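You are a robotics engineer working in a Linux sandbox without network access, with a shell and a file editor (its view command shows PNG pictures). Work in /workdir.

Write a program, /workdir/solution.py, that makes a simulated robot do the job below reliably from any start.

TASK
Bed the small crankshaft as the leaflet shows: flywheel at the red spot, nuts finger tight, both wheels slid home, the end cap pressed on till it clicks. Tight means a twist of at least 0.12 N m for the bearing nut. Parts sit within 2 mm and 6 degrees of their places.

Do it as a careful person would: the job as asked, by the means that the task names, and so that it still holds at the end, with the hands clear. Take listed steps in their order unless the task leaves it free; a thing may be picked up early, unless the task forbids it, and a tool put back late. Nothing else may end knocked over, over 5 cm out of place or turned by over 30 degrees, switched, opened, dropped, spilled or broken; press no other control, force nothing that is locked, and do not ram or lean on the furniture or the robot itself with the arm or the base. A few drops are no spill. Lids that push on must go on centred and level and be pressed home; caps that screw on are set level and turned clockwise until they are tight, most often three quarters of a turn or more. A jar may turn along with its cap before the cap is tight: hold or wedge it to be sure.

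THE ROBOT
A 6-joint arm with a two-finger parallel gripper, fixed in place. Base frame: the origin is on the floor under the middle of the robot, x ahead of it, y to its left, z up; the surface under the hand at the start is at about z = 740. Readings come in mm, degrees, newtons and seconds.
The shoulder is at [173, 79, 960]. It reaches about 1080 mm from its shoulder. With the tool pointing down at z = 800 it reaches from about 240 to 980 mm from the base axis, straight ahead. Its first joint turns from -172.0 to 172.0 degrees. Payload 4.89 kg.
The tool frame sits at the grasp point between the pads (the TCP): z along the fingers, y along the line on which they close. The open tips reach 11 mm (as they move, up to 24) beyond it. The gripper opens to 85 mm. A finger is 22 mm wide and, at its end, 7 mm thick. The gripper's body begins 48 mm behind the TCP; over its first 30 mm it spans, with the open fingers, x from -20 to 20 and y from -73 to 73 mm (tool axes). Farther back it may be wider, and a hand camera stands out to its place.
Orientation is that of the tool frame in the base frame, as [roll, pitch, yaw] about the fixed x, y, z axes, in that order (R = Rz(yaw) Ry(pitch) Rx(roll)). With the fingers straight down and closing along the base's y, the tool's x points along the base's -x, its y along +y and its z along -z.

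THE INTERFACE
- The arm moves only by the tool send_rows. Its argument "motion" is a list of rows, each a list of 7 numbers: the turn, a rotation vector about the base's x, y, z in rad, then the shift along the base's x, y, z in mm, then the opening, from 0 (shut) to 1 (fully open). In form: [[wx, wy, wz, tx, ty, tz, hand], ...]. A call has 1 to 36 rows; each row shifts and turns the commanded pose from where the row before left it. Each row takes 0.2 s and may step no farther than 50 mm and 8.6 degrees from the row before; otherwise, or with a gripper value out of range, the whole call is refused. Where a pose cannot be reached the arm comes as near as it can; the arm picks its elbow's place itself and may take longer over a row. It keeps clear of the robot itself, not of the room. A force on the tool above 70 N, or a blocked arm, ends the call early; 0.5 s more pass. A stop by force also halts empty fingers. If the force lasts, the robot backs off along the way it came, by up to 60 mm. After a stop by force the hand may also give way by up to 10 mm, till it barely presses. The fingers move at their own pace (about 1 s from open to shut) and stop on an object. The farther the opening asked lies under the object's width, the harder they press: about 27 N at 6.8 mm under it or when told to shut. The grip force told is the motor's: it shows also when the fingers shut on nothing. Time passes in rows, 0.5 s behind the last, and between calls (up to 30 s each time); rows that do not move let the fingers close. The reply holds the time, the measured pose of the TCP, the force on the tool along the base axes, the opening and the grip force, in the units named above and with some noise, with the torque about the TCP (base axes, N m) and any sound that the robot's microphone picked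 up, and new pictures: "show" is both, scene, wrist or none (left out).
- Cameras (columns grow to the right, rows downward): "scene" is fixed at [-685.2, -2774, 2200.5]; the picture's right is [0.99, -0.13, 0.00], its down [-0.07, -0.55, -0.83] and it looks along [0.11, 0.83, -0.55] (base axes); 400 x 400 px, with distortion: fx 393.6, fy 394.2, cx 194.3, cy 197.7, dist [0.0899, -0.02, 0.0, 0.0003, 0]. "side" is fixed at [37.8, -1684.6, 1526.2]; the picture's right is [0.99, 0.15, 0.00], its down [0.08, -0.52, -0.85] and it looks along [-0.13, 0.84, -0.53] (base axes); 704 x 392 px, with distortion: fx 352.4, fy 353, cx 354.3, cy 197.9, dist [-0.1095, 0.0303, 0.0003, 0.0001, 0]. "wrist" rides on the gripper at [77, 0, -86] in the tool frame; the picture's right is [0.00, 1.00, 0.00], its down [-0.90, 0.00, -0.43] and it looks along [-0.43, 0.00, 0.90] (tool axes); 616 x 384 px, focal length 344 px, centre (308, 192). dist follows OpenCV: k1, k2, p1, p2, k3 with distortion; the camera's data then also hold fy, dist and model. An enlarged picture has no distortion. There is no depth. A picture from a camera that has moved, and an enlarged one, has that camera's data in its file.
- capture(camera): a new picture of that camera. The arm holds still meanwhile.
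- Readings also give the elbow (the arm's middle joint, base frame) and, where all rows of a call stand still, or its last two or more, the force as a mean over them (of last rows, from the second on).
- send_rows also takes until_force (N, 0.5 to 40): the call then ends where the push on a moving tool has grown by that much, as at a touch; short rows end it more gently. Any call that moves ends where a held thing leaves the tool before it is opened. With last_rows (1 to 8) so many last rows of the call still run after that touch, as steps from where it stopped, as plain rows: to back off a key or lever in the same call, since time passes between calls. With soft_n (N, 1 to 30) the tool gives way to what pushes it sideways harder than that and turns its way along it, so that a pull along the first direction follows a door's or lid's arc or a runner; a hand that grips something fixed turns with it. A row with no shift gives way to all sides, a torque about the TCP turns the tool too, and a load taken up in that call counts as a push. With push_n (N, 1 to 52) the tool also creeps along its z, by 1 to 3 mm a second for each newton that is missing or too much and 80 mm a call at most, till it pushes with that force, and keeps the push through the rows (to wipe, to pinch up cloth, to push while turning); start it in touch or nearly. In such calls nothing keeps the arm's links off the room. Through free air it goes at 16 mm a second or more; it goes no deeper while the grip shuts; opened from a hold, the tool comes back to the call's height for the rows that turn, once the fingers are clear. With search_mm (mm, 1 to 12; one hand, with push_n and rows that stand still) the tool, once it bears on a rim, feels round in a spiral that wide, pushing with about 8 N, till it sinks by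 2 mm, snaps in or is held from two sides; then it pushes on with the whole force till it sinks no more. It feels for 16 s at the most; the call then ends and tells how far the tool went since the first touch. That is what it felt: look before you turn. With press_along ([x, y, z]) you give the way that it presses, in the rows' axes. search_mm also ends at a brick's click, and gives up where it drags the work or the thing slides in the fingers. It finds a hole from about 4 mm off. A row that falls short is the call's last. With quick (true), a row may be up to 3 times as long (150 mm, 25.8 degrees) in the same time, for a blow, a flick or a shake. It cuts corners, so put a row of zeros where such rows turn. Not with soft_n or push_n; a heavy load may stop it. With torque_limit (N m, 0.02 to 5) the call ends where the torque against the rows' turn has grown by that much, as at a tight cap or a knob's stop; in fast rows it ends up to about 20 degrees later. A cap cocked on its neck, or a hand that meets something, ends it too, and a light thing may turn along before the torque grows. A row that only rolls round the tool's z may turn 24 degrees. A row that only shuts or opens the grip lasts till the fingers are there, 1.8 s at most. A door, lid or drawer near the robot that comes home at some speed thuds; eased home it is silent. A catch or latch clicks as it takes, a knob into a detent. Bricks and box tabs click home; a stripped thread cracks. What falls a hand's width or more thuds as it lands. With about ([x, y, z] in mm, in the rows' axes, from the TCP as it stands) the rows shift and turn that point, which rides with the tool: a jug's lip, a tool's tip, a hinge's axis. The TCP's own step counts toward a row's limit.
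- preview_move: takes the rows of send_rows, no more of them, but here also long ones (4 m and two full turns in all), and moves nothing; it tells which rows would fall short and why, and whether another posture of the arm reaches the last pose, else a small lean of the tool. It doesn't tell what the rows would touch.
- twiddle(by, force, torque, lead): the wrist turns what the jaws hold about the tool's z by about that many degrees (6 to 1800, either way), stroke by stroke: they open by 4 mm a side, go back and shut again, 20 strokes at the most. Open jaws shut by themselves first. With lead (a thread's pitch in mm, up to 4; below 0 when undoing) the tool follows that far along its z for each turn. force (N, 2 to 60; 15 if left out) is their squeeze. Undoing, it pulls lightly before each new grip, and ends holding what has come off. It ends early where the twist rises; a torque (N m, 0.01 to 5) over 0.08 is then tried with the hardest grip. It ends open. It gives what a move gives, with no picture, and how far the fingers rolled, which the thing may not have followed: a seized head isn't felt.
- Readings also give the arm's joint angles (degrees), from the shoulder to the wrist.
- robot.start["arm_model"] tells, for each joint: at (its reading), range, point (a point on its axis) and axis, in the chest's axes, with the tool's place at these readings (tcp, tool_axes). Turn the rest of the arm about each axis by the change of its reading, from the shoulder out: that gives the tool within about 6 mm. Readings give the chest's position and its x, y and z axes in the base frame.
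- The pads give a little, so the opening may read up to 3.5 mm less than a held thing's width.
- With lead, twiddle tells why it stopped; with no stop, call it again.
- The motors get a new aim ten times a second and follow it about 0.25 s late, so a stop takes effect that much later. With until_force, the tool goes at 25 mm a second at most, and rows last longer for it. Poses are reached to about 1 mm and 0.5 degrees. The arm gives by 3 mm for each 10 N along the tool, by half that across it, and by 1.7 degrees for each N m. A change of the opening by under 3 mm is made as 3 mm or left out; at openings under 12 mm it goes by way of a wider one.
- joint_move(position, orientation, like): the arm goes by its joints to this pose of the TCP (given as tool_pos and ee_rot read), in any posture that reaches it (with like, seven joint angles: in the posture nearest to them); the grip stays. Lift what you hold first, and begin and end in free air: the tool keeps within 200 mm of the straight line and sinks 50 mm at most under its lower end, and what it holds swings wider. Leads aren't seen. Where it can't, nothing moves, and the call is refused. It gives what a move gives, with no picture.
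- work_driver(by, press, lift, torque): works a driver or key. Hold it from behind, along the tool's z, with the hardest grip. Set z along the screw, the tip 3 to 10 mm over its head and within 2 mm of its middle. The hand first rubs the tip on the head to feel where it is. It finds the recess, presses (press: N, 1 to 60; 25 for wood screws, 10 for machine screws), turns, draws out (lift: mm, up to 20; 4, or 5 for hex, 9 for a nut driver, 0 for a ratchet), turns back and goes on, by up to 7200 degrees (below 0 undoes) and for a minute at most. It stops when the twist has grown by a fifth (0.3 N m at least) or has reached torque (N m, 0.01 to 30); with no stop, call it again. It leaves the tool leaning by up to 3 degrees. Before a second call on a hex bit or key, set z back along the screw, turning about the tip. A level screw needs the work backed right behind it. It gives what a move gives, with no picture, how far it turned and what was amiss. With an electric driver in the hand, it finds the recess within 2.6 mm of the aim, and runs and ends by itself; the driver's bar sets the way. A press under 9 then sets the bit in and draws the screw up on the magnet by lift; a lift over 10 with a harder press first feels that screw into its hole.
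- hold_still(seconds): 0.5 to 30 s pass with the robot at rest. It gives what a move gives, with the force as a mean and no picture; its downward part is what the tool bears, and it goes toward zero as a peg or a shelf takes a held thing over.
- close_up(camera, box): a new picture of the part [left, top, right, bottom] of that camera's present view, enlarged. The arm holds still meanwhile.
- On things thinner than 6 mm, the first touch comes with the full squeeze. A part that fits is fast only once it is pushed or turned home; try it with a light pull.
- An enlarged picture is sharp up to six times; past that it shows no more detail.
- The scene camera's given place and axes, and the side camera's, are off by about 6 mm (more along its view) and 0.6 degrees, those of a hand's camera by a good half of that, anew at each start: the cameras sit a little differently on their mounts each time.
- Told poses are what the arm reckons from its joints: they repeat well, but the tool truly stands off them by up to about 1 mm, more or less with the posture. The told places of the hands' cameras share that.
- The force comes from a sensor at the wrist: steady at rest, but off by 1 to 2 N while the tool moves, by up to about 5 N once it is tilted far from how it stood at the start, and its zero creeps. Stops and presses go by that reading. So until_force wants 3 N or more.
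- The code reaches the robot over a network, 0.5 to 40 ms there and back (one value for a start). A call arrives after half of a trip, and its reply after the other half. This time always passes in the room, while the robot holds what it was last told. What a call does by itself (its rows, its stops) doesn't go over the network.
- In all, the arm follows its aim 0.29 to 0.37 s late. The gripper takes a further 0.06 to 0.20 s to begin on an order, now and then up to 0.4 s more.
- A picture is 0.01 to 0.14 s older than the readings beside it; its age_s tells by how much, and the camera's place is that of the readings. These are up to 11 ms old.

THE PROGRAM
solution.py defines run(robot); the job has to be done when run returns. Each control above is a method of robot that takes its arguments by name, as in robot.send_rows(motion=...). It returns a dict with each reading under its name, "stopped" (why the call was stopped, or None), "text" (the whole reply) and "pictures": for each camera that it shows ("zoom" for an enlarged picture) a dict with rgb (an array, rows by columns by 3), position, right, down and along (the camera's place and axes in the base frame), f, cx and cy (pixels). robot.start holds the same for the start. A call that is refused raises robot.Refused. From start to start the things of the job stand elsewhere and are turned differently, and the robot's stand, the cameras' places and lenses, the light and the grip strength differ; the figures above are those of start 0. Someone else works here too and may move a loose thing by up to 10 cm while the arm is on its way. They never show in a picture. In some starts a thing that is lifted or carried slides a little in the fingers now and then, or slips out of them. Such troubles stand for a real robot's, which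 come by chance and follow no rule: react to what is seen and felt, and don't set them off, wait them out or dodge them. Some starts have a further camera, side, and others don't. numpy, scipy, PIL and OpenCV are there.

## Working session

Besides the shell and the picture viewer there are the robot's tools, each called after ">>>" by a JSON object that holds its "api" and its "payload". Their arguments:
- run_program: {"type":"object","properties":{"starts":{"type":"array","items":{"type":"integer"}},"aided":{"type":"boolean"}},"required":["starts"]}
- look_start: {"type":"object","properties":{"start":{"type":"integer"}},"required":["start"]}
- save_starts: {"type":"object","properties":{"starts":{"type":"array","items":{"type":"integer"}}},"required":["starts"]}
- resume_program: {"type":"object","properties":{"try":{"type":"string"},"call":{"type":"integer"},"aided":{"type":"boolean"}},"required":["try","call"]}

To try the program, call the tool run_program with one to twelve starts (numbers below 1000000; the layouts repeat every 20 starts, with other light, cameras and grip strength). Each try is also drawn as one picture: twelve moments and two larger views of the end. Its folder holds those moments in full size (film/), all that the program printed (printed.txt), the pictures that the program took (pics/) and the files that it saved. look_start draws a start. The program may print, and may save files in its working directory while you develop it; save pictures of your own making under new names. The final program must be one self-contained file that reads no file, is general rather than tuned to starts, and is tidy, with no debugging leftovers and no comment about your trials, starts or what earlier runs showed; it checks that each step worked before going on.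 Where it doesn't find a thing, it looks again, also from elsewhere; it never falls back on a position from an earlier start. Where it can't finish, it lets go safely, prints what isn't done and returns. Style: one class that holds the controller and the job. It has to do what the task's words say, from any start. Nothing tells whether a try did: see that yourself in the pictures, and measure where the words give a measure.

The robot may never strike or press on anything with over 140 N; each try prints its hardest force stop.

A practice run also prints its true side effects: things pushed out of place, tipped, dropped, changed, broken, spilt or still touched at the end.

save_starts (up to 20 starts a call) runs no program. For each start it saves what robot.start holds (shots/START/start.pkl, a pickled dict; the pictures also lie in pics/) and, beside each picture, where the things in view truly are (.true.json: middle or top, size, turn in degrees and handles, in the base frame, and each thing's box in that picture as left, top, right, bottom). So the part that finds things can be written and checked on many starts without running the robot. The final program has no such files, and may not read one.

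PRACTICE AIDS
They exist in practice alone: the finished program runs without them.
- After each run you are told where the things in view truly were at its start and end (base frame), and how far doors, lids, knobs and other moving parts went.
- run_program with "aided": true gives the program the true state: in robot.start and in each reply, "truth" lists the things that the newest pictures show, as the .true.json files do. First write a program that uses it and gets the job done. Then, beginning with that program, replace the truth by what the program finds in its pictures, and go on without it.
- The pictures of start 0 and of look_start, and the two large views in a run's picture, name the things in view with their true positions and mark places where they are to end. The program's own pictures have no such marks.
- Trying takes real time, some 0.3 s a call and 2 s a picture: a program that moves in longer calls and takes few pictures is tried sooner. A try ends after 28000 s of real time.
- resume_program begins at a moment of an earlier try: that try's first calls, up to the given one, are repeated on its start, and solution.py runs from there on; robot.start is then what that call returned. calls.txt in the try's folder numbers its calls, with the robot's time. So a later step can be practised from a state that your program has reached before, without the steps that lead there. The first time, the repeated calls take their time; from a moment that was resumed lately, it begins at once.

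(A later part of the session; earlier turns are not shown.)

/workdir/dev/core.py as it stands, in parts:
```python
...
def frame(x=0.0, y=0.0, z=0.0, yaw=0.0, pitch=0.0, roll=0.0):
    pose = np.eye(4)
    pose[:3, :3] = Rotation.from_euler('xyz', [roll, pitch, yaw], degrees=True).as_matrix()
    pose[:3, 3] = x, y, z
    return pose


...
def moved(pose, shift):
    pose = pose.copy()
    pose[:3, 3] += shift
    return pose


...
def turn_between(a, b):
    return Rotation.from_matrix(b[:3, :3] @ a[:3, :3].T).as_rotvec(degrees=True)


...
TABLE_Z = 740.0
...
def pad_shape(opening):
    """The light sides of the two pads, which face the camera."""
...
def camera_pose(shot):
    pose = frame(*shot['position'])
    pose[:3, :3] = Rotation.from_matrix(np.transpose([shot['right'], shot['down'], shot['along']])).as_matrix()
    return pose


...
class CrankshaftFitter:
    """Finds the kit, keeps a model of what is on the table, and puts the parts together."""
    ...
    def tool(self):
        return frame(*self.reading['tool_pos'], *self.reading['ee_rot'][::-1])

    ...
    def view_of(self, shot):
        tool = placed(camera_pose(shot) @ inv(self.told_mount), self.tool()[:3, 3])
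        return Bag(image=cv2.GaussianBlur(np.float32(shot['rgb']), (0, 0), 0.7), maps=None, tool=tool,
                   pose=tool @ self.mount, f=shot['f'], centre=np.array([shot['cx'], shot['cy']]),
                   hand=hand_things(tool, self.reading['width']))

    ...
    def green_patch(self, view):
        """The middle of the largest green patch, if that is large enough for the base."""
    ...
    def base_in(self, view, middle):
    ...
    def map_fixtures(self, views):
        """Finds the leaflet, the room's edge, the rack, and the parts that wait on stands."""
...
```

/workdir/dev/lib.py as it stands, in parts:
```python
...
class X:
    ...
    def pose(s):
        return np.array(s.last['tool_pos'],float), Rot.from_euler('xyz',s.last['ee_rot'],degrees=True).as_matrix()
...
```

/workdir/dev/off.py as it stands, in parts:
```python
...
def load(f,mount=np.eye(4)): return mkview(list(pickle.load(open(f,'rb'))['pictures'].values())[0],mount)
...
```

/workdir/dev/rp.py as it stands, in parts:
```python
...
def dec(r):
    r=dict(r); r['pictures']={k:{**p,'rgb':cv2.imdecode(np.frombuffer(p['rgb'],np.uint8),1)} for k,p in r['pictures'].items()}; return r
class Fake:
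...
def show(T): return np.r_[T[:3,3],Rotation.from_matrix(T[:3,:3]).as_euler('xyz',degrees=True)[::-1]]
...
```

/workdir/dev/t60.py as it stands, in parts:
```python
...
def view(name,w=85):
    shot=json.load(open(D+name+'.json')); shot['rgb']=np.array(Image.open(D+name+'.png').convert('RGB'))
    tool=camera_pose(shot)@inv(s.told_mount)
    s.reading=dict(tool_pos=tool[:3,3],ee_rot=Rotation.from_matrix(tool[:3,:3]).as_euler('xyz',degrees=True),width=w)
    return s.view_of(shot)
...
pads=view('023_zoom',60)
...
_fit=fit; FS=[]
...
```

```bash
cd /workdir; sed -n '/^def tints/,$p' src/a_geom.py | head -330
```

```text
def tints(image):
    """Log brightness, red against blue, and green against the two."""
    red, green, blue = np.log(cv2.GaussianBlur(image, (0, 0), 0.8) + 8).transpose(2, 0, 1)
    return np.stack([(red + green + blue) / 3, red - blue, green - (red + blue) / 2], -1)


def foreground(view, table_tint):
    """The pixels that do not have the table's colour."""
    tint = tints(view.image) - np.r_[0, table_tint]
    plain = (np.abs(tint[..., 1]) < 0.15) & (np.abs(tint[..., 2] + 0.1 * tint[..., 1]) < 0.04)
    return ~plain | (tint[..., 0] > np.median(tint[..., 0][plain] if plain.any() else 0) + 0.5)


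def edge_maps(view):
    """How strongly an edge shows at each pixel, for eight directions of its normal."""
    if view.maps is None:
        smooth = cv2.GaussianBlur(view.image, (0, 0), 0.8)
        dx, dy = (cv2.Sobel(smooth, -1, *order) / 8 for order in ((1, 0), (0, 1)))
        even, odd = (dx * dx - dy * dy).sum(2), 2 * (dx * dy).sum(2)
        maps = []
        for angle in np.arange(8) * np.pi / 4:
            strength = np.sqrt((even * np.cos(angle) + odd * np.sin(angle)).clip(0))
            strength = np.float32(strength ** 2 / (strength ** 2 + 9.0 ** 2))
            maps.append(cv2.GaussianBlur(strength, (0, 0), 1.0))
        view.maps = np.stack(maps, -1)
    return view.maps


def visible_edges(view, thing, others=()):
    """The thing's edge points that the view should show: their places, pixels and normals."""
    eye = view.pose[:3, 3]
    own_eye = carry(inv(thing.pose), eye)
    lit = [edges for normal, edges in thing.shape.mirrors
           if normal @ thing.pose[2, :3] > 0.35 and normal @ unit(own_eye) > 0.4]
    marks = np.vstack([thing.shape.edges, *flanks(thing.shape.rods, own_eye), *lit])
    marks = marks[~screened(marks[:, :3], own_eye, thing.shape.faces)]
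    points = carry(thing.pose, marks[:, :3])
    pixels = project(view, points)
    along = project(view, points + 0.1 * marks[:, 3:] @ thing.pose[:3, :3].T) - pixels
    length = norm(along, axis=1)
    shown = in_picture(view, pixels) & (length > 0.03 * view.f / norm(points - eye, axis=1))
    way = unit(eye - thing.pose[:3, 3])
    for other in others:
        apart = other.pose[:3, 3] - thing.pose[:3, 3]
        if other is not thing and norm(apart - way * max(apart @ way, 0)) < thing.shape.size + other.shape.size:
            back = inv(other.pose)
            shown &= ~screened(carry(back, points), carry(back, eye), other.shape.faces)
    normals = along[:, ::-1] * (-1, 1) / length[:, None].clip(1e-9)
    return marks[shown, :3], pixels[shown], normals[shown]


def nearest_edges(view, pixels, normals, reach):
    """How far along each normal the picture's edge lies, and whether there is one."""
    steps = np.arange(-reach - 1, reach + 1.01, 0.5)
    profile = 0
    for aside in (-1.5, 0, 1.5):
        grid = np.float32(pixels[:, None] + normals[:, None] * steps[:, None]
                          + aside * (normals[:, ::-1] * (-1, 1))[:, None])
        profile += cv2.remap(view.image, grid[..., 0], grid[..., 1], cv2.INTER_LINEAR,
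                             borderMode=cv2.BORDER_REPLICATE) / 3
    slope, steps = norm(profile[:, 2:] - profile[:, :-2], axis=2), steps[1:-1]
    peak = np.zeros(slope.shape, bool)
    peak[:, 1:-1] = (slope[:, 1:-1] >= slope[:, 2:]) & (slope[:, 1:-1] > slope[:, :-2])
    best = (peak * slope * np.exp(-(steps / reach) ** 2)).argmax(1).clip(1, len(steps) - 2)
    rows = np.arange(len(pixels))
    before, top, after = (slope[rows, best + k] for k in (-1, 0, 1))
    fine = (0.5 * (before - after) / np.minimum(before - 2 * top + after, -1e-6)).clip(-1, 1)
    return steps[best] + 0.5 * fine, peak[rows, best] & (top > 5)


def edge_misses(view, thing, others, reach):
    """How far the picture's edges lie off the thing's, in pixels, and how that changes with
    the thing's pose and the camera's; also pixels per mm and the number of edges sought."""
    own, pixels, normals = visible_edges(view, thing, others)
    if not len(own):
        return np.zeros(0), np.zeros((0, 12)), np.zeros(0), 0
    arm = own @ thing.pose[:3, :3].T
    seen = carry(inv(view.pose), arm + thing.pose[:3, 3])
    scale = view.f / seen[:, 2]
    misses, found = nearest_edges(view, pixels, normals, max(2.0, reach * np.median(scale)))
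    in_camera = scale[:, None] * np.c_[normals, -(normals * seen[:, :2]).sum(1) / seen[:, 2]]
    in_room = in_camera @ view.pose[:3, :3].T
    slopes = np.c_[in_room, np.radians(np.cross(arm, in_room)), -in_camera, -np.radians(np.cross(seen, in_camera))]
    return misses[found], slopes[found], scale[found], len(own)


def fit(views, thing, spread, others=(), reaches=(3.0, 2.0, 1.2, 0.8, 0.8), axes=np.eye(3), anchors=()):
    """Moves the thing till its edges lie on those in the pictures; gives the share found.

    spread tells how far it may shift and turn along the axes, and reaches how
    far off edges are sought in each round. With anchors, pairs of a view and a
    thing of known pose, the camera's mount is corrected in all the views too.
    """
    axes = axes[:3, :3]
    weight = 1 / np.maximum(np.r_[spread, np.array([4, 4, 6, 0.6, 0.6, 0.6]) * bool(anchors)], 1e-4) ** 2
    total, share = np.zeros(12), 0.0
    for reach in reaches:
        sets = [edge_misses(view, thing, [*others, *view.hand], reach) for view in views]
        for view, anchor in anchors if reach < 2 else ():
            sets.append(edge_misses(view, anchor, (), reach))
            sets[-1][1][:, :6] = 0
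        sought = sum(each[3] for each in sets)
        if sought < 12:
            return 0.0
        misses, slopes, scales = (np.concatenate([each[k] for each in sets]) for k in range(3))
        slopes = np.c_[slopes[:, :3] @ axes, slopes[:, 3:6] @ axes, slopes[:, 6:]]
        change, width = np.zeros(12), np.maximum(0.7, reach * scales / 4)
        for _ in range(6):
            trust = 0.5 / (width ** 2 + (misses - slopes @ change) ** 2)
            change = np.linalg.solve(slopes.T * trust @ slopes + np.diag(weight),
                                     slopes.T * trust @ misses - weight * total)
        total += change
        share = (np.abs(misses - slopes @ change) < np.maximum(1.0, 0.45 * scales)).sum() / sought
        turn = nudge(np.r_[0, 0, 0, axes @ change[3:6]])
        thing.pose = placed(turn @ thing.pose, thing.pose[:3, 3] + axes @ change[:3])
        for view in [*views, *(view for view, _ in anchors)] if anchors else ():
            view.pose = view.pose @ nudge(change[6:])
    return share


def support(views, thing, others=()):
    """How many of the thing's edge points the pictures show, and how many they should."""
    sets = [edge_misses(view, thing, [*others, *view.hand], 0.8) for view in views]
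    return (sum((np.abs(misses) < np.maximum(1.0, 0.45 * scales)).sum() for misses, _, scales, _ in sets),
            sum(each[3] for each in sets))


def merit(views, thing, others=()):
    found, sought = support(views, thing, others)
    return found - 1.3 * (sought - found)


def best_fit(views, model, poses, spread, others=(), reaches=(2.0, 1.2, 0.8, 0.8), axes=np.eye(3)):
    """Fits the model from each of the poses; gives the best, with its merit and the share of its edges found."""
    things = [Bag(shape=model, pose=pose) for pose in poses]
    for thing in things:
        fit(views, thing, spread, others, reaches, axes)
        found, sought = support(views, thing, others)
        thing.merit, thing.share = found - 1.3 * (sought - found), found / max(sought, 12)
    return max(things, key=lambda thing: thing.merit)


def sweep(views, model, poses, radius, step, ways=(X, Y)):
    """Slides each pose about; gives its best score and pose, the best first."""
    steps = np.arange(-radius, radius + 0.01, step)
    shifts = np.array(list(itertools.product(steps, repeat=len(ways)))) @ ways
    results = []
    for pose in poses:
        score, count = np.zeros(len(shifts)), 0
        for view in views:
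            own, pixels, normals = visible_edges(view, Bag(shape=model, pose=pose), view.hand)
            thin = slice(None, None, len(own) // 150 + 1)
            points, pixels, normals = carry(pose, own[thin]), pixels[thin], normals[thin]
            slope = np.stack([project(view, points + way) - pixels for way in (X, Y, Z)], 0)
            spots = np.rint(pixels + np.tensordot(shifts, slope, 1)).astype(int)
            maps = edge_maps(view)
            direction = np.rint(np.arctan2(normals[:, 1], normals[:, 0]) * 8 / np.pi).astype(int) % 8
            score += maps[spots[..., 1].clip(0, maps.shape[0] - 1), spots[..., 0].clip(0, maps.shape[1] - 1),
                          direction].sum(1)
            count += len(points)
        results.append((score.max() / (count + 10), moved(pose, shifts[score.argmax()])))
    return sorted(results, key=lambda result: -result[0])


def shrunk(view, factor):
    """The view with a smaller picture."""
    image = cv2.resize(view.image, None, fx=factor, fy=factor, interpolation=cv2.INTER_AREA)
    return Bag(image=image, maps=None, pose=view.pose, f=view.f * factor, centre=(view.centre + 0.5) * factor - 0.5,
               hand=view.hand)


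def differences(old, new):
    """The pixels at which a picture differs from an older one from the same place."""
    lens = np.array([[new.f, 0, new.centre[0]], [0, new.f, new.centre[1]], [0, 0, 1]])
    warp = lens @ new.pose[:3, :3].T @ old.pose[:3, :3] @ inv(lens)
    before = cv2.warpPerspective(old.image, warp, new.image.shape[1::-1], borderMode=cv2.BORDER_REPLICATE)
    before, after = tints(before), tints(new.image)
    after -= np.median((after - before).reshape(-1, 3), axis=0)
    beyond = np.maximum(after - cv2.dilate(before, None), cv2.erode(before, None) - after)
    return (beyond > (0.22, 0.16, 0.06)).any(-1)


def depths(view, things):
    """How far from the camera these things are at each pixel."""
    points = np.vstack([carry(thing.pose, thing.shape.skin) for thing in things])
    pixels, depth = project(view, points), np.full(view.image.shape[:2], 1e4, np.float32)
    inside = in_picture(view, pixels, 0)
    columns, rows = np.rint(pixels[inside]).astype(int).T
    np.minimum.at(depth, (rows, columns), carry(inv(view.pose), points[inside])[:, 2])
    return cv2.erode(depth, np.ones((5, 5), np.uint8))


def likely_poses(kind, points):
    """Random poses of a part, most of them turned to suit the ground plan of the space that these points fill.

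    They come in lots: one for the bottom of that space, then one for each of its fullest pieces.
    """
    model, count, dice = SHAPES[kind], 3000 if len(TWINS[kind]) < 5 else 800, np.random.default_rng(0)
    centre = model.skin.mean(0)
    hull = model.corners[ConvexHull(model.corners).vertices] - centre
    lying = [(frame(yaw=yaw) @ turn)[:3, :3] for turn, _, period in RESTS[kind] for yaw in range(0, period or 1, 4)]
    turns = np.vstack([lying, Rotation.from_quat(dice.normal(size=(100000, 4))).as_matrix()])
    unlike = norm([np.ptp(way @ turns @ hull.T, axis=1) - np.ptp(points @ way)
                   for way in polygon((0, 0, 0), 1, 2, 8, span=180)[:, :3]], axis=0)
    unlike[:len(lying)] -= 80
    pieces = np.round(points / (8 + 0.2 * model.size))
    names, sizes = np.unique(pieces, axis=0, return_counts=True)
    for piece in [None, *names[np.argsort(-sizes)[:9]]]:
        chosen = turns[np.argsort(unlike - 20 * dice.gumbel(size=len(turns)))[:count]]
        if piece is None:
            middle = np.r_[points.mean(0)[:2], points[:, 2].min()] - np.outer((chosen[:, 2] @ hull.T).min(1), Z)
        else:
            middle = points[(pieces == piece).all(1)].mean(0)
        poses = np.tile(frame(), (count, 1, 1))
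        poses[:, :3, :3], poses[:, :3, 3] = chosen, middle - chosen @ centre
        yield poses


def coarse_to_fine(views, kind, poses, others):
    """The best fit of a part from these rough poses, which are sifted in smaller pictures first."""
    model = SHAPES[kind]
    scale = max(0.6, 20 / model.size)
    small = [shrunk(view, min(1, scale * norm((view.pose - poses[0])[:3, 3]) / view.f)) for view in views]
    rough = [best_fit(small, model, [pose], (4, 4, 4, 8, 8, 8), others, np.array([3, 3, 2, 2]) / scale)
             for _, pose in sweep(small, model, poses, 6 + 0.12 * model.size, 2 / scale, (X, Y, Z))[:40]]
    poses = [thing.pose for thing in sorted(rough, key=lambda thing: -thing.merit)[:10]]
    best = best_fit(views, model, poses, (2, 2, 2, 4, 4, 4), others, (3, 2, 1.5, 1.2, 0.8, 0.8))
    if best.share < 0.45:
        return best
    level = placed(at_rest(kind, best.pose, 0), best.pose[:3, 3])
    lookalikes = [best.pose @ turn for turn in flipped(turns_about(Y, 18), Z)]
    lookalikes.append(sweep(views, model, [level], 6, 1, (X, Y, Z))[0][1])
    return best_fit(views, model, lookalikes, (1, 1, 1, 8, 8, 8), others, (2, 1.5, 1.2, 0.8, 0.8))
```

```bash
cd /workdir/dev; cat > t63.py <<'EOF'
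from t60 import *
b0=s.base.pose.copy()
for dz in (1.1,2,-1.1):
    s.things=[s.base]; s.base.pose=moved(b0,dz*Z); s.table=s.base.pose[2,3]
    print('dz',dz); s.map_fixtures(s.first_views)
    print([(t.kind,show(inv(s.base.pose)@t.pose)[:4].round().tolist()) for t in s.things if t.kind!='surroundings'])
EOF
python t63.py 2>&1 | sed 's/np.float64//g' | cut -c1-420
```

```text
0.8754646840148699 [559.69 -90.32 738.91  -0.23   0.     0.  ]
dz 1.1
find_upright True [((0.74), [119.6, 0.5, 42.1, 0.1]), ((0.67), [119.1, 0.7, 43.5, 0.0]), ((0.36), [118.6, 14.0, 44.4, -0.0]), ((0.34), [118.6, 13.8, 44.0, 0.2])]
find_upright True [((0.81), [4.8, -224.7, 60.3, 0.3]), ((0.45), [14.5, -224.6, 60.5, -0.5]), ((0.31), [-23.0, 323.2, 61.0, 0.5]), ((0.3), [-35.7, 322.8, 61.0, 0.4])]
find_upright True [((0.71), [135.3, -212.3, 43.7, 0.4]), ((0.46), [129.1, 277.9, 43.8, 0.5]), ((0.33), [-85.3, 208.0, 43.9, -0.3]), ((0.31), [-142.0, -43.6, 43.9, 0.6])]
find_upright True [((0.89), [128.2, 325.0, 44.1, 0.6]), ((0.36), [129.8, 301.3, 44.2, 0.0]), ((0.34), [-23.2, 350.2, 44.0, -0.1]), ((0.33), [-33.2, 350.1, 44.0, 0.1])]
find_upright True [((0.66), [-12.0, 329.5, 14.2, 0.2]), ((0.43), [-35.2, 329.6, 15.0, 0.9]), ((0.4), [37.5, 329.5, 14.6, -0.1]), ((0.38), [24.3, 402.8, 14.8, 0.2])]
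[('base', [-0.0, -0.0, 0.0, 0.0]), ('leaflet', [232.0, -2.0, 0.0, -0.0]), ('crankshaft', [120.0, 1.0, 42.0, 0.0]), ('stand', [120.0, 1.0, 42.0, 0.0]), ('flywheel', [5.0, -225.0, 60.0, 0.0]), ('stand', [5.0, -225.0, 60.0, 0.0]), ('end cap', [135.0, -212.0, 44.0, 0.0]), ('stand', [135.0, -212.0, 44.0, 0.0]), ('pinion', [128.0, 325.0, 44.0, 1.0]), ('stand', [128.0, 325.0, 44.0, 1.0]), ('rack', [-12.0, 329.0, 14.0, 0.0])
dz 2
find_upright True [((0.73), [119.5, 0.6, 41.6, 0.1]), ((0.68), [118.8, 0.7, 43.3, 0.0]), ((0.38), [118.2, 13.7, 44.1, 0.1]), ((0.36), [118.4, 14.3, 44.3, 0.1])]
find_upright True [((0.8), [4.8, -224.7, 59.6, 0.3]), ((0.42), [12.5, -224.4, 60.3, -0.0]), ((0.33), [110.3, 298.2, 61.0, -1.6]), ((0.32), [-19.9, 323.1, 61.0, 0.3])]
find_upright True [((0.68), [135.4, -212.3, 43.3, 0.8]), ((0.46), [129.0, 277.8, 43.6, 0.7]), ((0.31), [-85.7, 207.8, 43.7, -0.4]), ((0.29), [-142.3, -43.7, 43.9, 0.4])]
find_upright True [((0.89), [128.2, 324.9, 43.9, 0.6]), ((0.35), [129.5, 301.1, 44.0, 0.4]), ((0.34), [-33.5, 350.0, 43.9, 0.2]), ((0.3), [-23.0, 350.0, 44.1, 0.1])]
find_upright False [((0.52), [-12.5, 329.3, 14.3, 0.2]), ((0.52), [-12.5, 329.3, 14.3, -179.8]), ((0.41), [-35.4, 329.5, 15.0, 0.8]), ((0.41), [-35.4, 329.5, 15.0, -179.2])]
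[('base', [0.0, -0.0, 0.0, 0.0]), ('leaflet', [232.0, -2.0, 0.0, -1.0]), ('crankshaft', [119.0, 1.0, 42.0, 0.0]), ('stand', [119.0, 1.0, 42.0, 0.0]), ('flywheel', [5.0, -225.0, 60.0, 0.0]), ('stand', [5.0, -225.0, 60.0, 0.0]), ('end cap', [135.0, -212.0, 43.0, 1.0]), ('stand', [135.0, -212.0, 43.0, 1.0]), ('pinion', [128.0, 325.0, 44.0, 1.0]), ('stand', [128.0, 325.0, 44.0, 1.0])]
dz -1.1
find_upright True [((0.75), [119.7, 0.5, 43.8, 0.1]), ((0.68), [119.7, 0.9, 44.3, 0.0]), ((0.36), [119.5, 13.9, 43.9, 0.1]), ((0.32), [119.9, 14.6, 43.9, 0.2])]
find_upright True [((0.83), [5.0, -224.9, 61.8, 0.4]), ((0.51), [11.9, -224.8, 61.2, 0.4]), ((0.31), [-18.6, 323.5, 61.0, 0.3]), ((0.31), [-35.5, 323.0, 61.0, 0.7])]
find_upright True [((0.67), [135.3, -212.3, 44.6, 0.4]), ((0.44), [129.3, 278.3, 44.6, 0.3]), ((0.34), [-141.7, -42.8, 44.1, 0.2]), ((0.33), [-85.0, 209.1, 43.9, -1.4])]
find_upright True [((0.86), [128.6, 325.2, 44.3, 0.6]), ((0.36), [-31.6, 350.6, 43.9, 0.2]), ((0.35), [129.9, 301.1, 44.0, -0.1]), ((0.33), [-23.2, 350.6, 44.1, -0.1])]
find_upright True [((0.76), [-11.4, 330.0, 14.8, 0.1]), ((0.54), [37.8, 329.9, 14.9, -0.3]), ((0.46), [24.8, 403.1, 14.9, -0.1]), ((0.42), [-34.3, 329.8, 14.9, 0.5])]
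[('base', [0.0, -0.0, 0.0, 0.0]), ('leaflet', [233.0, -2.0, 0.0, -1.0]), ('crankshaft', [120.0, 0.0, 44.0, 0.0]), ('stand', [120.0, 0.0, 44.0, 0.0]), ('flywheel', [5.0, -225.0, 62.0, 0.0]), ('stand', [5.0, -225.0, 62.0, 0.0]), ('end cap', [135.0, -212.0, 45.0, 0.0]), ('stand', [135.0, -212.0, 45.0, 0.0]), ('pinion', [129.0, 325.0, 44.0, 1.0]), ('stand', [129.0, 325.0, 44.0, 1.0]), ('rack', [-11.0, 330.0, 15.0, 0.0])]
```

```bash
cd /workdir/dev; cat > t64.py <<'EOF'
from t60 import *
import t60
rng=np.random.default_rng(0)
def noisy(name,w):
    v=view(name,w); v.tool=moved(v.tool,rng.normal(0,.1,3)); v.pose=v.tool@s.mount; return v
for k in range(8):
    s.mount=s.told_mount; s.table=TABLE_Z
    v=noisy('006_wrist',85); m=s.green_patch(v); s.base=s.base_in(v,m); s.things=[s.base]; b1=show(s.base.pose)[:4]
    views=[noisy(n+'_zoom',60.4) for n in '009 012 016 018 022'.split()]; pads=noisy('023_zoom',60.4)
    share=t60._fit(views,s.base,(10,10,10,0,0,5),reaches=(8,6,4,3,2,2,1.5,1.2,1,0.8,0.6),anchors=[(pads,Bag(shape=pad_shape(60.4),pose=pads.tool))])
    mo=show(inv(s.told_mount)@inv(pads.tool)@pads.pose)
    print(b1,round(share,2),show(s.base.pose)[:4],mo,round(s.base.pose[2,3]+mo[2],2))
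EOF
python t64.py 2>&1 | sed 's/np.float64//g' | cut -c1-420
```

```text
0.8754646840148699 [559.69 -90.32 738.91  -0.23   0.     0.  ]
[561.42 -86.94 742.27  -0.01] 0.87 [559.68 -90.42 738.91  -0.22] [-3.28 -2.97  2.95  0.19 -0.08 -0.02] 741.86
[561.54 -86.99 742.25  -0.01] 0.86 [559.66 -90.31 739.    -0.25] [-3.24 -2.95  2.91  0.21 -0.06 -0.01] 741.9
[561.55 -86.85 742.23  -0.02] 0.89 [559.76 -90.31 739.01  -0.25] [-3.2  -3.01  2.99  0.22 -0.1  -0.04] 742.0
[561.36 -86.89 742.19  -0.01] 0.84 [559.55 -90.31 738.94  -0.35] [-3.02 -2.83  2.93  0.34 -0.13  0.05] 741.87
[561.28 -86.86 742.27  -0.02] 0.84 [559.71 -90.31 739.02  -0.13] [-3.4  -2.85  2.93  0.13 -0.02  0.01] 741.95
[561.28 -86.99 742.28  -0.01] 0.86 [559.71 -90.26 739.16  -0.29] [-3.11 -3.17  2.84  0.27 -0.09 -0.08] 742.0
[561.27 -86.9  742.16  -0.02] 0.86 [559.66 -90.27 739.11  -0.14] [-3.4  -3.01  2.82  0.13 -0.03 -0.03] 741.94
[561.4  -87.   742.32  -0.02] 0.87 [559.6  -90.33 738.96  -0.23] [-3.24 -2.97  2.87  0.2  -0.07 -0.01] 741.83
```

```bash
cd /workdir/dev; cat > t65.py <<'EOF'
from rp import *
f=Fake('042_start317'); s=CrankshaftFitter(f)
for i,(n,kw,r) in enumerate(f.R[:50]):
    if 'tool_pos' in r and n=='send_rows': last=r
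    if i and r['pictures']:
        shot=list(r['pictures'].values())[0]; t=camera_pose(shot)@inv(s.told_mount)
        print(i,n,t[:3,3]-last['tool_pos'], np.array(r.get('tool_pos',last['tool_pos']))-last['tool_pos'], turn_between(frame(*last['tool_pos'],*last['ee_rot'][::-1]),t))
print(f.R[0][2]['tool_pos'],f.R[0][2]['ee_rot'],show(s.told_mount))
import json
print(json.load(open('/workdir/runs/041_start317/pics/000_wrist.json')),json.load(open('/workdir/runs/042_start317/pics/000_wrist.json')))
EOF
python t65.py
```

```text
3 capture [-0.37 -0.08 -0.08] [0. 0. 0.] [ 0.05  0.01 -0.  ]
5 capture [-0.46 -0.07 -0.4 ] [0. 0. 0.] [-0.01 -0.    0.06]
8 close_up [ 0.04 -0.45  0.03] [0. 0. 0.] [0.05 0.08 0.02]
10 close_up [-1.19 -0.5   0.15] [0. 0. 0.] [-0.06  0.07  0.  ]
13 close_up [-0.59 -0.02 -0.15] [0. 0. 0.] [-0.    0.02  0.06]
15 close_up [-1.02  0.43 -0.13] [0. 0. 0.] [0.05 0.02 0.04]
17 close_up [-0.59  0.64 -0.23] [0. 0. 0.] [0.07 0.02 0.02]
18 close_up [-0.59  0.64 -0.23] [0. 0. 0.] [0.07 0.02 0.02]
22 capture [-0.05  0.03 -0.45] [0. 0. 0.] [ 0.05 -0.02  0.01]
24 capture [-0.05 -0.07 -0.25] [0. 0. 0.] [ 0.06 -0.02  0.  ]
26 capture [-0.38 -0.17 -0.37] [0. 0. 0.] [ 0.02 -0.    0.02]
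28 capture [-0.21  0.07 -0.28] [0. 0. 0.] [0.04 0.01 0.02]
30 capture [-0.28  0.01 -0.27] [0. 0. 0.] [ 0.01 -0.01  0.02]
32 capture [-0.16 -0.05 -0.56] [0. 0. 0.] [-0.03 -0.02  0.03]
34 capture [-0.3   0.18 -0.1 ] [0. 0. 0.] [0.07 0.04 0.01]
36 capture [-0.27  0.04 -0.46] [0. 0. 0.] [-0.01 -0.02  0.03]
38 capture [-0.29  0.03 -0.4 ] [0. 0. 0.] [ 0.01  0.03 -0.02]
40 close_up [-0.55  0.02  0.13] [0. 0. 0.] [-0.04  0.    0.04]
42 close_up [-0.4  -0.17 -0.32] [0. 0. 0.] [-0.04 -0.03  0.05]
44 close_up [-0.54  0.04 -0.25] [0. 0. 0.] [-0.03 -0.01  0.04]
46 close_up [-0.23  0.03 -0.15] [0. 0. 0.] [-0.03 -0.01  0.04]
48 close_up [-0.53 -0.14 -0.44] [0. 0. 0.] [ 0.04 -0.02  0.03]
[480.5, 395.2, 1045.9] [179.9, 0.0, -180.0] [ 77.4   -0.05 -85.3   90.03   0.01 -25.44]
{'position': [403.1, 395.0, 1131.2], 'right': [0.0006, 1.0, 0.002], 'down': [0.9031, -0.0014, 0.4295], 'along': [0.4295, 0.0015, -0.9031], 'f': 344.0, 'cx': 308.0, 'cy': 192.0, 'age_s': 0.119} {'position': [403.1, 395.0, 1131.2], 'right': [0.0006, 1.0, 0.002], 'down': [0.9031, -0.0014, 0.4295], 'along': [0.4295, 0.0015, -0.9031], 'f': 344.0, 'cx': 308.0, 'cy': 192.0, 'age_s': 0.119}
```

```bash
cd /workdir/dev; cat > t66.py <<'EOF'
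from t60 import *
import t60
rng=np.random.default_rng(0)
offs=[]
for i,(n,kw,r) in enumerate(f.R[:39]):
    if 'tool_pos' in r and n=='send_rows': last=r
    if i and r['pictures']:
        shot=list(r['pictures'].values())[0]; offs.append((camera_pose(shot)@inv(s.told_mount))[:3,3]-last['tool_pos'])
names='003_wrist 006_wrist 009_zoom 012_zoom 016_zoom 018_zoom 022_zoom 023_zoom 027_wrist 029_wrist 032_wrist 034_wrist 037_wrist 039_wrist 041_wrist 044_wrist 046_wrist'.split()
OFF=dict(zip(names,offs))
def noisy(name,w):
    v=view(name,w); v.tool=moved(v.tool,rng.normal(0,.15,3)-OFF[name]); v.pose=v.tool@s.mount; return v
def redo():
    s.mount=s.told_mount; s.table=TABLE_Z
    v=noisy('006_wrist',85); m=s.green_patch(v); s.base=s.base_in(v,m); s.things=[s.base]; b1=show(s.base.pose)[:4]
    views=[noisy(n+'_zoom',60.4) for n in '009 012 016 018 022'.split()]; pads=noisy('023_zoom',60.4)
    share=t60._fit(views,s.base,(10,10,10,0,0,5),reaches=(8,6,4,3,2,2,1.5,1.2,1,0.8,0.6),anchors=[(pads,Bag(shape=pad_shape(60.4),pose=pads.tool))])
    s.mount=inv(pads.tool)@pads.pose; s.table=s.base.pose[2,3]
    mo=show(inv(s.told_mount)@s.mount)
    print(b1,round(share,2),show(s.base.pose)[:4],mo,round(s.base.pose[2,3]+mo[2],2))
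    s.first_views=[noisy(n,85) for n in names[8:]]
if __name__=='__main__':
  for k in range(5):
    redo()
    s.map_fixtures(s.first_views)
    print([(t.kind,show(inv(s.base.pose)@t.pose)[:4].round().tolist()) for t in s.things if t.kind not in ('surroundings','base')])
EOF
python t66.py 2>&1 | sed 's/np.float64//g' | cut -c1-200
```

```text
0.8754646840148699 [559.69 -90.32 738.91  -0.23   0.     0.  ]
[561.88 -86.87 742.7   -0.01] 0.87 [560.72 -90.36 739.5   -0.56] [-2.67 -3.17  2.8   0.52 -0.27 -0.25] 742.29
find_upright False [((0.54), [120.6, 1.2, 43.5, 0.4]), ((0.52), [120.3, 0.9, 44.1, -178.9]), ((0.52), [118.4, 0.1, 43.6, -0.7]), ((0.47), [118.1, 0.2, 43.7, 179.4])]
find_upright True [((0.7), [119.7, 1.3, 43.9, 0.0]), ((0.66), [117.3, 0.1, 43.8, -0.3]), ((0.36), [115.4, 13.7, 43.9, -0.2]), ((0.31), [119.6, 15.6, 44.0, 0.1])]
find_upright False [((0.57), [5.4, -225.5, 60.6, 0.5]), ((0.5), [13.3, -225.6, 60.5, 0.7]), ((0.46), [5.1, -225.9, 60.4, -179.4]), ((0.35), [102.6, 298.1, 61.0, -1.5])]
find_upright True [((0.63), [113.7, 274.8, 61.0, 0.5]), ((0.53), [129.8, 275.1, 61.0, 0.9]), ((0.48), [5.7, -225.1, 61.0, 0.2]), ((0.35), [132.8, -218.7, 60.8, -0.2])]
find_upright True [((0.68), [127.6, 323.6, 44.0, -179.9]), ((0.55), [137.6, -211.7, 43.9, -0.2]), ((0.42), [137.7, -166.3, 43.8, -179.5]), ((0.33), [-24.7, 347.3, 44.1, -179.8])]
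find_upright True [((0.73), [127.3, 325.3, 44.1, 0.7]), ((0.37), [137.6, -164.3, 43.8, 0.6]), ((0.33), [-24.4, 349.1, 44.1, 0.1]), ((0.27), [-38.0, 349.2, 44.0, -0.1])]
find_upright False [((0.61), [-10.8, 328.2, 14.3, 0.2]), ((0.61), [-10.8, 328.2, 14.3, -179.8]), ((0.47), [24.0, 402.9, 14.9, 0.6]), ((0.47), [24.0, 402.9, 14.9, -179.4])]
[('leaflet', [233.0, -2.0, 0.0, 0.0]), ('stand', [120.0, 1.0, 44.0, 0.0]), ('stand', [114.0, 275.0, 61.0, 0.0]), ('end cap', [128.0, 324.0, 44.0, -180.0]), ('stand', [128.0, 324.0, 44.0, -180.0]), ('p
[562.14 -86.65 742.66  -0.01] 0.84 [560.63 -90.24 739.6   -0.78] [-2.36 -3.12  2.77  0.73 -0.32 -0.24] 742.36
find_upright False [((0.51), [120.4, 3.0, 43.1, 0.3]), ((0.5), [117.4, 0.3, 43.6, 178.7]), ((0.49), [119.1, 0.5, 44.9, -179.5]), ((0.49), [116.8, 0.3, 43.4, -0.3])]
find_upright True [((0.7), [119.5, 2.8, 43.7, -0.0]), ((0.65), [116.3, 0.2, 43.6, -0.1]), ((0.35), [115.4, 13.9, 43.8, -0.5]), ((0.3), [119.5, 13.6, 44.0, -0.1])]
find_upright False [((0.55), [4.9, -225.6, 60.4, -0.3]), ((0.45), [15.2, -225.6, 60.3, 0.7]), ((0.35), [7.7, -226.5, 60.8, -178.7]), ((0.34), [114.5, 300.8, 61.0, -179.0])]
find_upright True [((0.63), [112.8, 275.2, 61.0, 0.5]), ((0.52), [5.3, -224.9, 61.0, 0.1]), ((0.48), [129.6, 275.6, 61.0, 0.9]), ((0.38), [133.4, -218.0, 60.9, 0.9])]
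find_upright True [((0.66), [126.6, 324.1, 44.0, -180.0]), ((0.52), [138.9, -210.6, 43.9, 0.2]), ((0.34), [138.5, -165.8, 43.8, -179.0]), ((0.33), [24.9, -193.7, 44.0, 180.0])]
find_upright False [((0.39), [6.1, -224.0, 43.8, -178.2]), ((0.34), [139.1, -212.5, 44.0, -179.5]), ((0.34), [-41.5, 322.1, 44.0, 179.8]), ((0.32), [138.7, -164.1, 43.7, 0.6])]
find_upright False [((0.59), [139.5, -213.5, 43.7, -178.7]), ((0.59), [138.4, -163.5, 43.7, 1.3]), ((0.54), [164.8, 314.3, 43.9, -89.6]), ((0.48), [218.1, 20.7, 44.0, 90.2])]
find_upright False [((0.55), [-11.1, 327.0, 14.6, 0.1]), ((0.55), [-11.1, 327.0, 14.6, -179.9]), ((0.43), [22.2, 401.3, 14.9, 0.1]), ((0.43), [22.2, 401.3, 14.9, -179.9])]
[('leaflet', [233.0, -2.0, 0.0, 0.0]), ('stand', [119.0, 3.0, 44.0, -0.0]), ('stand', [113.0, 275.0, 61.0, 0.0]), ('end cap', [127.0, 324.0, 44.0, -180.0]), ('stand', [127.0, 324.0, 44.0, -180.0])]
[561.89 -86.94 742.4   -0.01] 0.87 [560.6  -90.39 739.44  -0.57] [-2.61 -3.3   2.93  0.54 -0.28 -0.24] 742.37
find_upright False [((0.52), [118.8, 0.1, 43.5, -0.2]), ((0.5), [120.2, 0.9, 43.9, 0.4]), ((0.49), [119.9, 0.7, 44.3, -178.8]), ((0.46), [118.1, 0.2, 43.6, 179.5])]
find_upright True [((0.68), [119.2, 1.7, 44.0, 0.0]), ((0.67), [117.6, 0.1, 43.7, -0.2]), ((0.37), [116.2, 13.7, 43.8, -0.4]), ((0.32), [119.2, 15.8, 44.0, -0.2])]
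find_upright False [((0.59), [4.8, -225.5, 60.7, 0.1]), ((0.49), [13.8, -225.3, 60.6, 0.5]), ((0.47), [4.7, -225.7, 60.6, -179.4]), ((0.35), [14.1, -225.5, 60.7, -179.5])]
find_upright True [((0.63), [113.5, 274.9, 61.0, 0.5]), ((0.55), [129.7, 275.1, 60.9, 0.8]), ((0.47), [7.5, -225.1, 61.1, 0.4]), ((0.35), [132.5, -218.4, 60.9, 0.3])]
find_upright True [((0.68), [127.5, 323.8, 43.9, 179.9]), ((0.56), [138.0, -211.3, 44.0, 0.6]), ((0.4), [137.6, -166.1, 43.8, -179.4]), ((0.35), [127.3, 278.7, 43.9, -1.1])]
find_upright True [((0.8), [127.2, 325.3, 44.0, 0.8]), ((0.35), [137.5, -164.2, 43.8, 0.7]), ((0.33), [-24.7, 349.1, 44.1, 0.1]), ((0.28), [-38.1, 349.2, 44.0, -0.1])]
find_upright False [((0.59), [-10.9, 328.2, 14.4, 0.2]), ((0.59), [-10.9, 328.2, 14.4, -179.8]), ((0.5), [23.9, 403.2, 14.9, 1.0]), ((0.5), [23.9, 403.2, 14.9, -179.0])]
[('leaflet', [232.0, -2.0, 0.0, 0.0]), ('stand', [119.0, 2.0, 44.0, 0.0]), ('stand', [113.0, 275.0, 61.0, 0.0]), ('end cap', [128.0, 324.0, 44.0, 180.0]), ('stand', [128.0, 324.0, 44.0, 180.0]), ('pin
[561.92 -86.91 742.31  -0.01] 0.9 [560.69 -90.25 739.98  -0.4 ] [-2.98 -2.88  2.32  0.34 -0.16 -0.23] 742.3
find_upright True [((0.63), [120.5, 0.2, 43.3, 0.3]), ((0.6), [120.6, 1.0, 43.6, 0.2]), ((0.34), [120.0, 13.2, 44.3, -0.3]), ((0.3), [123.3, -35.2, 44.5, 0.7])]
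find_upright True [((0.76), [5.9, -225.2, 61.1, 0.6]), ((0.52), [13.0, -225.2, 60.8, 0.6]), ((0.32), [-18.5, 323.1, 61.0, 0.3]), ((0.29), [-35.8, 322.6, 61.0, 0.8])]
find_upright True [((0.68), [136.5, -212.1, 44.0, -0.2]), ((0.4), [129.3, 278.1, 44.1, 0.1]), ((0.31), [-84.5, 208.5, 43.8, -1.1]), ((0.29), [-61.0, 233.0, 43.8, -0.1])]
find_upright True [((0.84), [128.3, 325.0, 44.2, 0.5]), ((0.36), [125.7, 301.4, 44.2, -0.6]), ((0.34), [-23.3, 350.1, 44.1, 0.0]), ((0.3), [-36.9, 350.2, 44.0, -0.1])]
find_upright True [((0.72), [-11.2, 329.5, 14.6, 0.2]), ((0.54), [25.0, 403.4, 14.9, 0.5]), ((0.5), [37.9, 329.4, 14.8, -0.1]), ((0.4), [-34.8, 329.5, 15.0, 0.8])]
[('leaflet', [232.0, -2.0, 0.0, -0.0]), ('crankshaft', [120.0, 0.0, 43.0, 0.0]), ('stand', [120.0, 0.0, 43.0, 0.0]), ('flywheel', [6.0, -225.0, 61.0, 1.0]), ('stand', [6.0, -225.0, 61.0, 1.0]), ('end 
[562.03 -86.86 742.57  -0.01] 0.86 [560.76 -90.24 740.06  -0.57] [-2.76 -2.82  2.28  0.51 -0.2  -0.22] 742.34
find_upright True [((0.63), [120.4, 1.6, 43.8, 0.2]), ((0.5), [118.4, 0.5, 43.3, -0.6]), ((0.3), [119.5, 13.9, 44.4, -0.4]), ((0.3), [116.5, 14.0, 43.8, -1.3])]
find_upright False [((0.58), [6.1, -225.2, 60.5, 1.0]), ((0.5), [13.5, -225.3, 60.4, 0.6]), ((0.44), [5.4, -225.2, 60.5, -179.4]), ((0.34), [13.7, -225.4, 60.6, -179.4])]
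find_upright True [((0.64), [126.9, 325.2, 60.9, -179.6]), ((0.5), [129.6, 274.9, 61.0, 1.1]), ((0.5), [-31.7, 347.2, 61.1, -179.7]), ((0.48), [6.0, -224.9, 60.9, 0.3])]
find_upright False [((0.61), [127.4, 324.4, 44.0, 180.0]), ((0.52), [137.1, -211.2, 44.3, -0.4]), ((0.39), [137.4, -166.2, 43.9, -179.3]), ((0.38), [-31.1, -212.2, 44.2, -90.9])]
find_upright True [((0.69), [138.0, -212.0, 43.9, 0.8]), ((0.42), [6.7, -220.3, 44.1, 1.6]), ((0.33), [-37.8, 301.6, 44.0, -0.5]), ((0.3), [18.3, -219.6, 44.2, 0.7])]
find_upright True [((0.77), [127.2, 325.5, 44.1, 0.7]), ((0.3), [16.6, -194.9, 44.0, -1.3]), ((0.3), [-24.5, 349.4, 44.1, 0.0]), ((0.28), [-37.5, 349.4, 44.0, -0.1])]
find_upright False [((0.6), [-11.0, 328.6, 14.4, 0.2]), ((0.6), [-11.0, 328.6, 14.4, -179.8]), ((0.5), [24.3, 403.6, 14.9, 0.9]), ((0.5), [24.3, 403.6, 14.9, -179.1])]
[('leaflet', [232.0, -2.0, 0.0, 0.0]), ('crankshaft', [120.0, 2.0, 44.0, 0.0]), ('stand', [120.0, 2.0, 44.0, 0.0]), ('stand', [127.0, 325.0, 61.0, -180.0]), ('stand', [138.0, -212.0, 44.0, 1.0]), ('pi
```

```bash
cd /workdir/dev; ls -d ../runs/03[3-9]_*/rec.pkl ../runs/04*/rec.pkl | wc -l; ls -d ../runs/03[5-9]_*/rec.pkl | cut -d/ -f3 | tr '\n' ' '
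cat > t67.py <<'EOF'
from t66 import *
import t60,t66
def run(extra):
    s.mount=s.told_mount; s.table=TABLE_Z
    v=noisy('006_wrist',85); m=s.green_patch(v); s.base=s.base_in(v,m); s.things=[s.base]
    views=[noisy(n+'_zoom',60.4) for n in '009 012 016 018 022'.split()]; pads=noisy('023_zoom',60.4)
    anchors=[(pads,Bag(shape=pad_shape(60.4),pose=pads.tool))]
    share=t60._fit(views,s.base,(10,10,10,0,0,5),reaches=(8,6,4,3,2,2,1.5,1.2,1,0.8,0.6),anchors=anchors)
    s.mount=inv(pads.tool)@pads.pose; s.table=s.base.pose[2,3]
    print('  first',round(share,2),show(s.base.pose)[:4],show(inv(s.told_mount)@s.mount))
    s.first_views=[noisy(n,85) for n in names[8:]]
    share=t60._fit(views+s.first_views,s.base,(3,3,3,0,0,1),reaches=(5,4,3,2,2,1.5,1.2,1,0.8,0.6),anchors=anchors)
    s.mount=inv(pads.tool)@pads.pose; s.table=s.base.pose[2,3]
    print('  second',round(share,2),show(s.base.pose)[:4],show(inv(s.told_mount)@s.mount))
for k in range(4):
    run(1); s.map_fixtures(s.first_views)
EOF
python t67.py 2>&1 | sed 's/np.float64//g' | cut -c1-110
```

```text
18
035_start141 036_start141 037_start141 038_start141 039_start172 039_start173 039_start174 039_start175 039_start176 039_start177 039_start178 039_start179 039_start182 039_start183 039_start184 039_start189 0.8754646840148699 [559.69 -90.32 738.91  -0.23   0.     0.  ]
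  first 0.87 [560.72 -90.36 739.5   -0.56] [-2.67 -3.17  2.8   0.52 -0.27 -0.25]
  second 0.88 [560.79 -90.33 739.97  -0.04] [-3.42 -2.82  2.14  0.01 -0.06 -0.23]
find_upright True [((0.82), [120.2, 0.4, 43.7, -0.1]), ((0.73), [120.5, 0.1, 43.3, 0.0]), ((0.36), [120.8, 13.
find_upright True [((0.83), [5.0, -224.7, 61.5, 0.1]), ((0.5), [11.0, -224.6, 61.1, 0.8]), ((0.35), [-17.0, 32
find_upright True [((0.79), [135.2, -213.1, 44.1, 0.4]), ((0.44), [130.3, 277.5, 44.6, 0.5]), ((0.38), [-84.2,
find_upright True [((0.87), [129.9, 324.6, 44.2, 0.6]), ((0.32), [126.4, 300.6, 44.1, 0.0]), ((0.32), [-22.0, 
find_upright True [((0.83), [-11.0, 330.1, 14.9, 0.2]), ((0.56), [39.1, 330.2, 14.9, 0.0]), ((0.52), [26.7, 40
  first 0.84 [560.63 -90.24 739.6   -0.78] [-2.36 -3.12  2.77  0.73 -0.32 -0.24]
  second 0.86 [560.7  -90.28 739.9   -0.06] [-3.31 -3.05  2.44  0.04 -0.05 -0.25]
find_upright True [((0.8), [120.2, 0.6, 43.4, -0.1]), ((0.71), [120.2, 0.3, 43.4, -0.2]), ((0.32), [119.4, 14.
find_upright True [((0.83), [4.9, -224.5, 61.2, 0.1]), ((0.48), [11.5, -224.4, 61.0, 0.7]), ((0.35), [-17.1, 3
find_upright True [((0.78), [135.2, -212.8, 44.0, 0.4]), ((0.43), [130.3, 277.6, 44.5, 0.6]), ((0.36), [-83.9,
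find_upright True [((0.83), [129.8, 324.9, 44.2, 0.7]), ((0.34), [-21.7, 350.9, 44.1, 0.0]), ((0.31), [126.6, 
find_upright True [((0.81), [-10.4, 330.4, 14.8, 0.2]), ((0.55), [39.3, 330.4, 14.9, -0.1]), ((0.52), [26.7, 4
  first 0.87 [560.6  -90.39 739.44  -0.57] [-2.61 -3.3   2.93  0.54 -0.28 -0.24]
  second 0.9 [560.62 -90.42 739.5   -0.01] [-3.2  -3.58  2.76  0.01 -0.1  -0.31]
find_upright True [((0.81), [120.1, 0.2, 43.6, -0.1]), ((0.73), [120.4, 0.1, 43.2, 0.1]), ((0.33), [119.9, 13.
find_upright True [((0.83), [4.8, -224.5, 61.7, 0.1]), ((0.49), [11.6, -224.4, 61.2, 0.5]), ((0.33), [-21.8, 3
find_upright True [((0.8), [135.0, -212.9, 44.3, 0.4]), ((0.45), [130.4, 277.4, 44.5, 0.5]), ((0.38), [-83.9, 
find_upright True [((0.86), [130.0, 324.5, 44.1, 0.5]), ((0.33), [-21.8, 350.8, 44.1, 0.0]), ((0.31), [126.5, 
find_upright True [((0.83), [-10.8, 330.1, 14.9, 0.2]), ((0.56), [39.3, 330.2, 14.9, 0.0]), ((0.53), [26.9, 40
  first 0.9 [560.69 -90.25 739.98  -0.4 ] [-2.98 -2.88  2.32  0.34 -0.16 -0.23]
  second 0.91 [560.74 -90.29 740.12  -0.09] [-3.37 -2.61  1.92  0.05 -0.05 -0.19]
find_upright True [((0.73), [120.5, 0.3, 43.5, 0.1]), ((0.39), [107.9, 0.1, 43.9, 0.4]), ((0.33), [120.4, 14.1
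find_upright True [((0.84), [5.1, -224.7, 61.5, 0.1]), ((0.48), [11.8, -224.6, 61.2, 0.6]), ((0.35), [-17.1, 3
find_upright True [((0.79), [135.1, -212.8, 44.2, 0.5]), ((0.42), [130.2, 277.5, 44.7, 0.7]), ((0.35), [-83.9,
find_upright True [((0.83), [129.5, 324.6, 44.3, 0.8]), ((0.31), [-22.2, 350.9, 44.0, -0.0]), ((0.31), [-56.1,
find_upright True [((0.83), [-11.0, 330.3, 15.1, 0.2]), ((0.56), [39.0, 330.4, 15.0, 0.0]), ((0.49), [26.5, 40
```

```bash
cd /workdir/dev; cat > t68.py <<'EOF'
from rp import *
import rp
from multiprocessing import Pool
_fit=fit; FS=[]
def fit(*a,**k):
    r=_fit(*a,**k); FS.append(round(float(r),2)); return r
rp.fit=fit
def one(run):
    f=Fake(run); s=CrankshaftFitter(f); R=f.R
    idx=[i for i,(n,k,r) in enumerate(R[:60]) if i and r['pictures']]
    cu=[i for i in idx if R[i][0]=='close_up']; 
    pad=next(b for a,b in zip(cu,cu[1:]) if b==a+1); cal=[i for i in cu if i<pad]; first=[i for i in idx if i<cal[0]][-1]
    sur=[i for i in idx if i>pad and R[i][0]=='capture'][:9]
    def V(i):
        s.reading=next(r for n,_,r in R[i::-1] if n in('send_rows','start')); return s.view_of(list(dec(R[i][2])['pictures'].values())[0])
    v=V(first); s.base=s.base_in(v,s.green_patch(v)); s.things=[s.base]
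    views=[V(i) for i in cal]; pads=V(pad); anchors=[(pads,Bag(shape=pad_shape(s.reading['width']),pose=pads.tool))]
    out=run
    fu=s.find_upright; res=[]
    def fu2(*a):
        FS.clear(); r=fu(*a); res.append(max(FS,default=0)*(1 if r is not None else -1)); return r
    s.find_upright=fu2
    for second in (0,1):
        if not second: share=_fit(views,s.base,(10,10,10,0,0,5),reaches=(8,6,4,3,2,2,1.5,1.2,1,0.8,0.6),anchors=anchors)
        else: share=_fit(views+sv,s.base,(3,3,3,0,0,1),reaches=(5,4,3,2,2,1.5,1.2,1,0.8,0.6),anchors=anchors)
        s.mount=inv(pads.tool)@pads.pose; s.table=s.base.pose[2,3]
        sv=[V(i) for i in sur]; s.things=[s.base]; res.clear(); s.map_fixtures(sv)
        out+=f"\n   {share:.2f} base {show(s.base.pose)[:4]} mount {show(inv(s.told_mount)@s.mount)} {res}"
    return out
if __name__=='__main__':
    runs=[p.split('/')[-2] for p in sorted(glob.glob('/workdir/runs/03[0-9]_*/rec.pkl')+glob.glob('/workdir/runs/04*/rec.pkl'))]
    runs=[r for r in runs if not r.startswith(('036','037','038'))]
    with Pool(2) as p:
        for o in p.imap(one,runs): print(o,flush=True)
EOF
timeout 570 python t68.py 2>&1 | cut -c1-170
```

```text
multiprocessing.pool.RemoteTraceback: 
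"""
Traceback (most recent call last):
  File "/workdir/dev/t68.py", line 9, in one
    f=Fake(run); s=CrankshaftFitter(f); R=f.R
                   ~~~~~~~~~~~~~~~~^^^
  File "/tmp/core_15037.py", line 853, in __init__
    self.start_shot = robot.start['pictures']['wrist']
                      ~~~~~~~~~~~~~~~~~~~~~~~^^^^^^^^^
KeyError: 'wrist'
"""

The above exception was the direct cause of the following exception:

Traceback (most recent call last):
  File "/workdir/dev/t68.py", line 34, in <module>
    for o in p.imap(one,runs): print(o,flush=True)
             ~~~~~~^^^^^^^^^^
KeyError: 'wrist'
```

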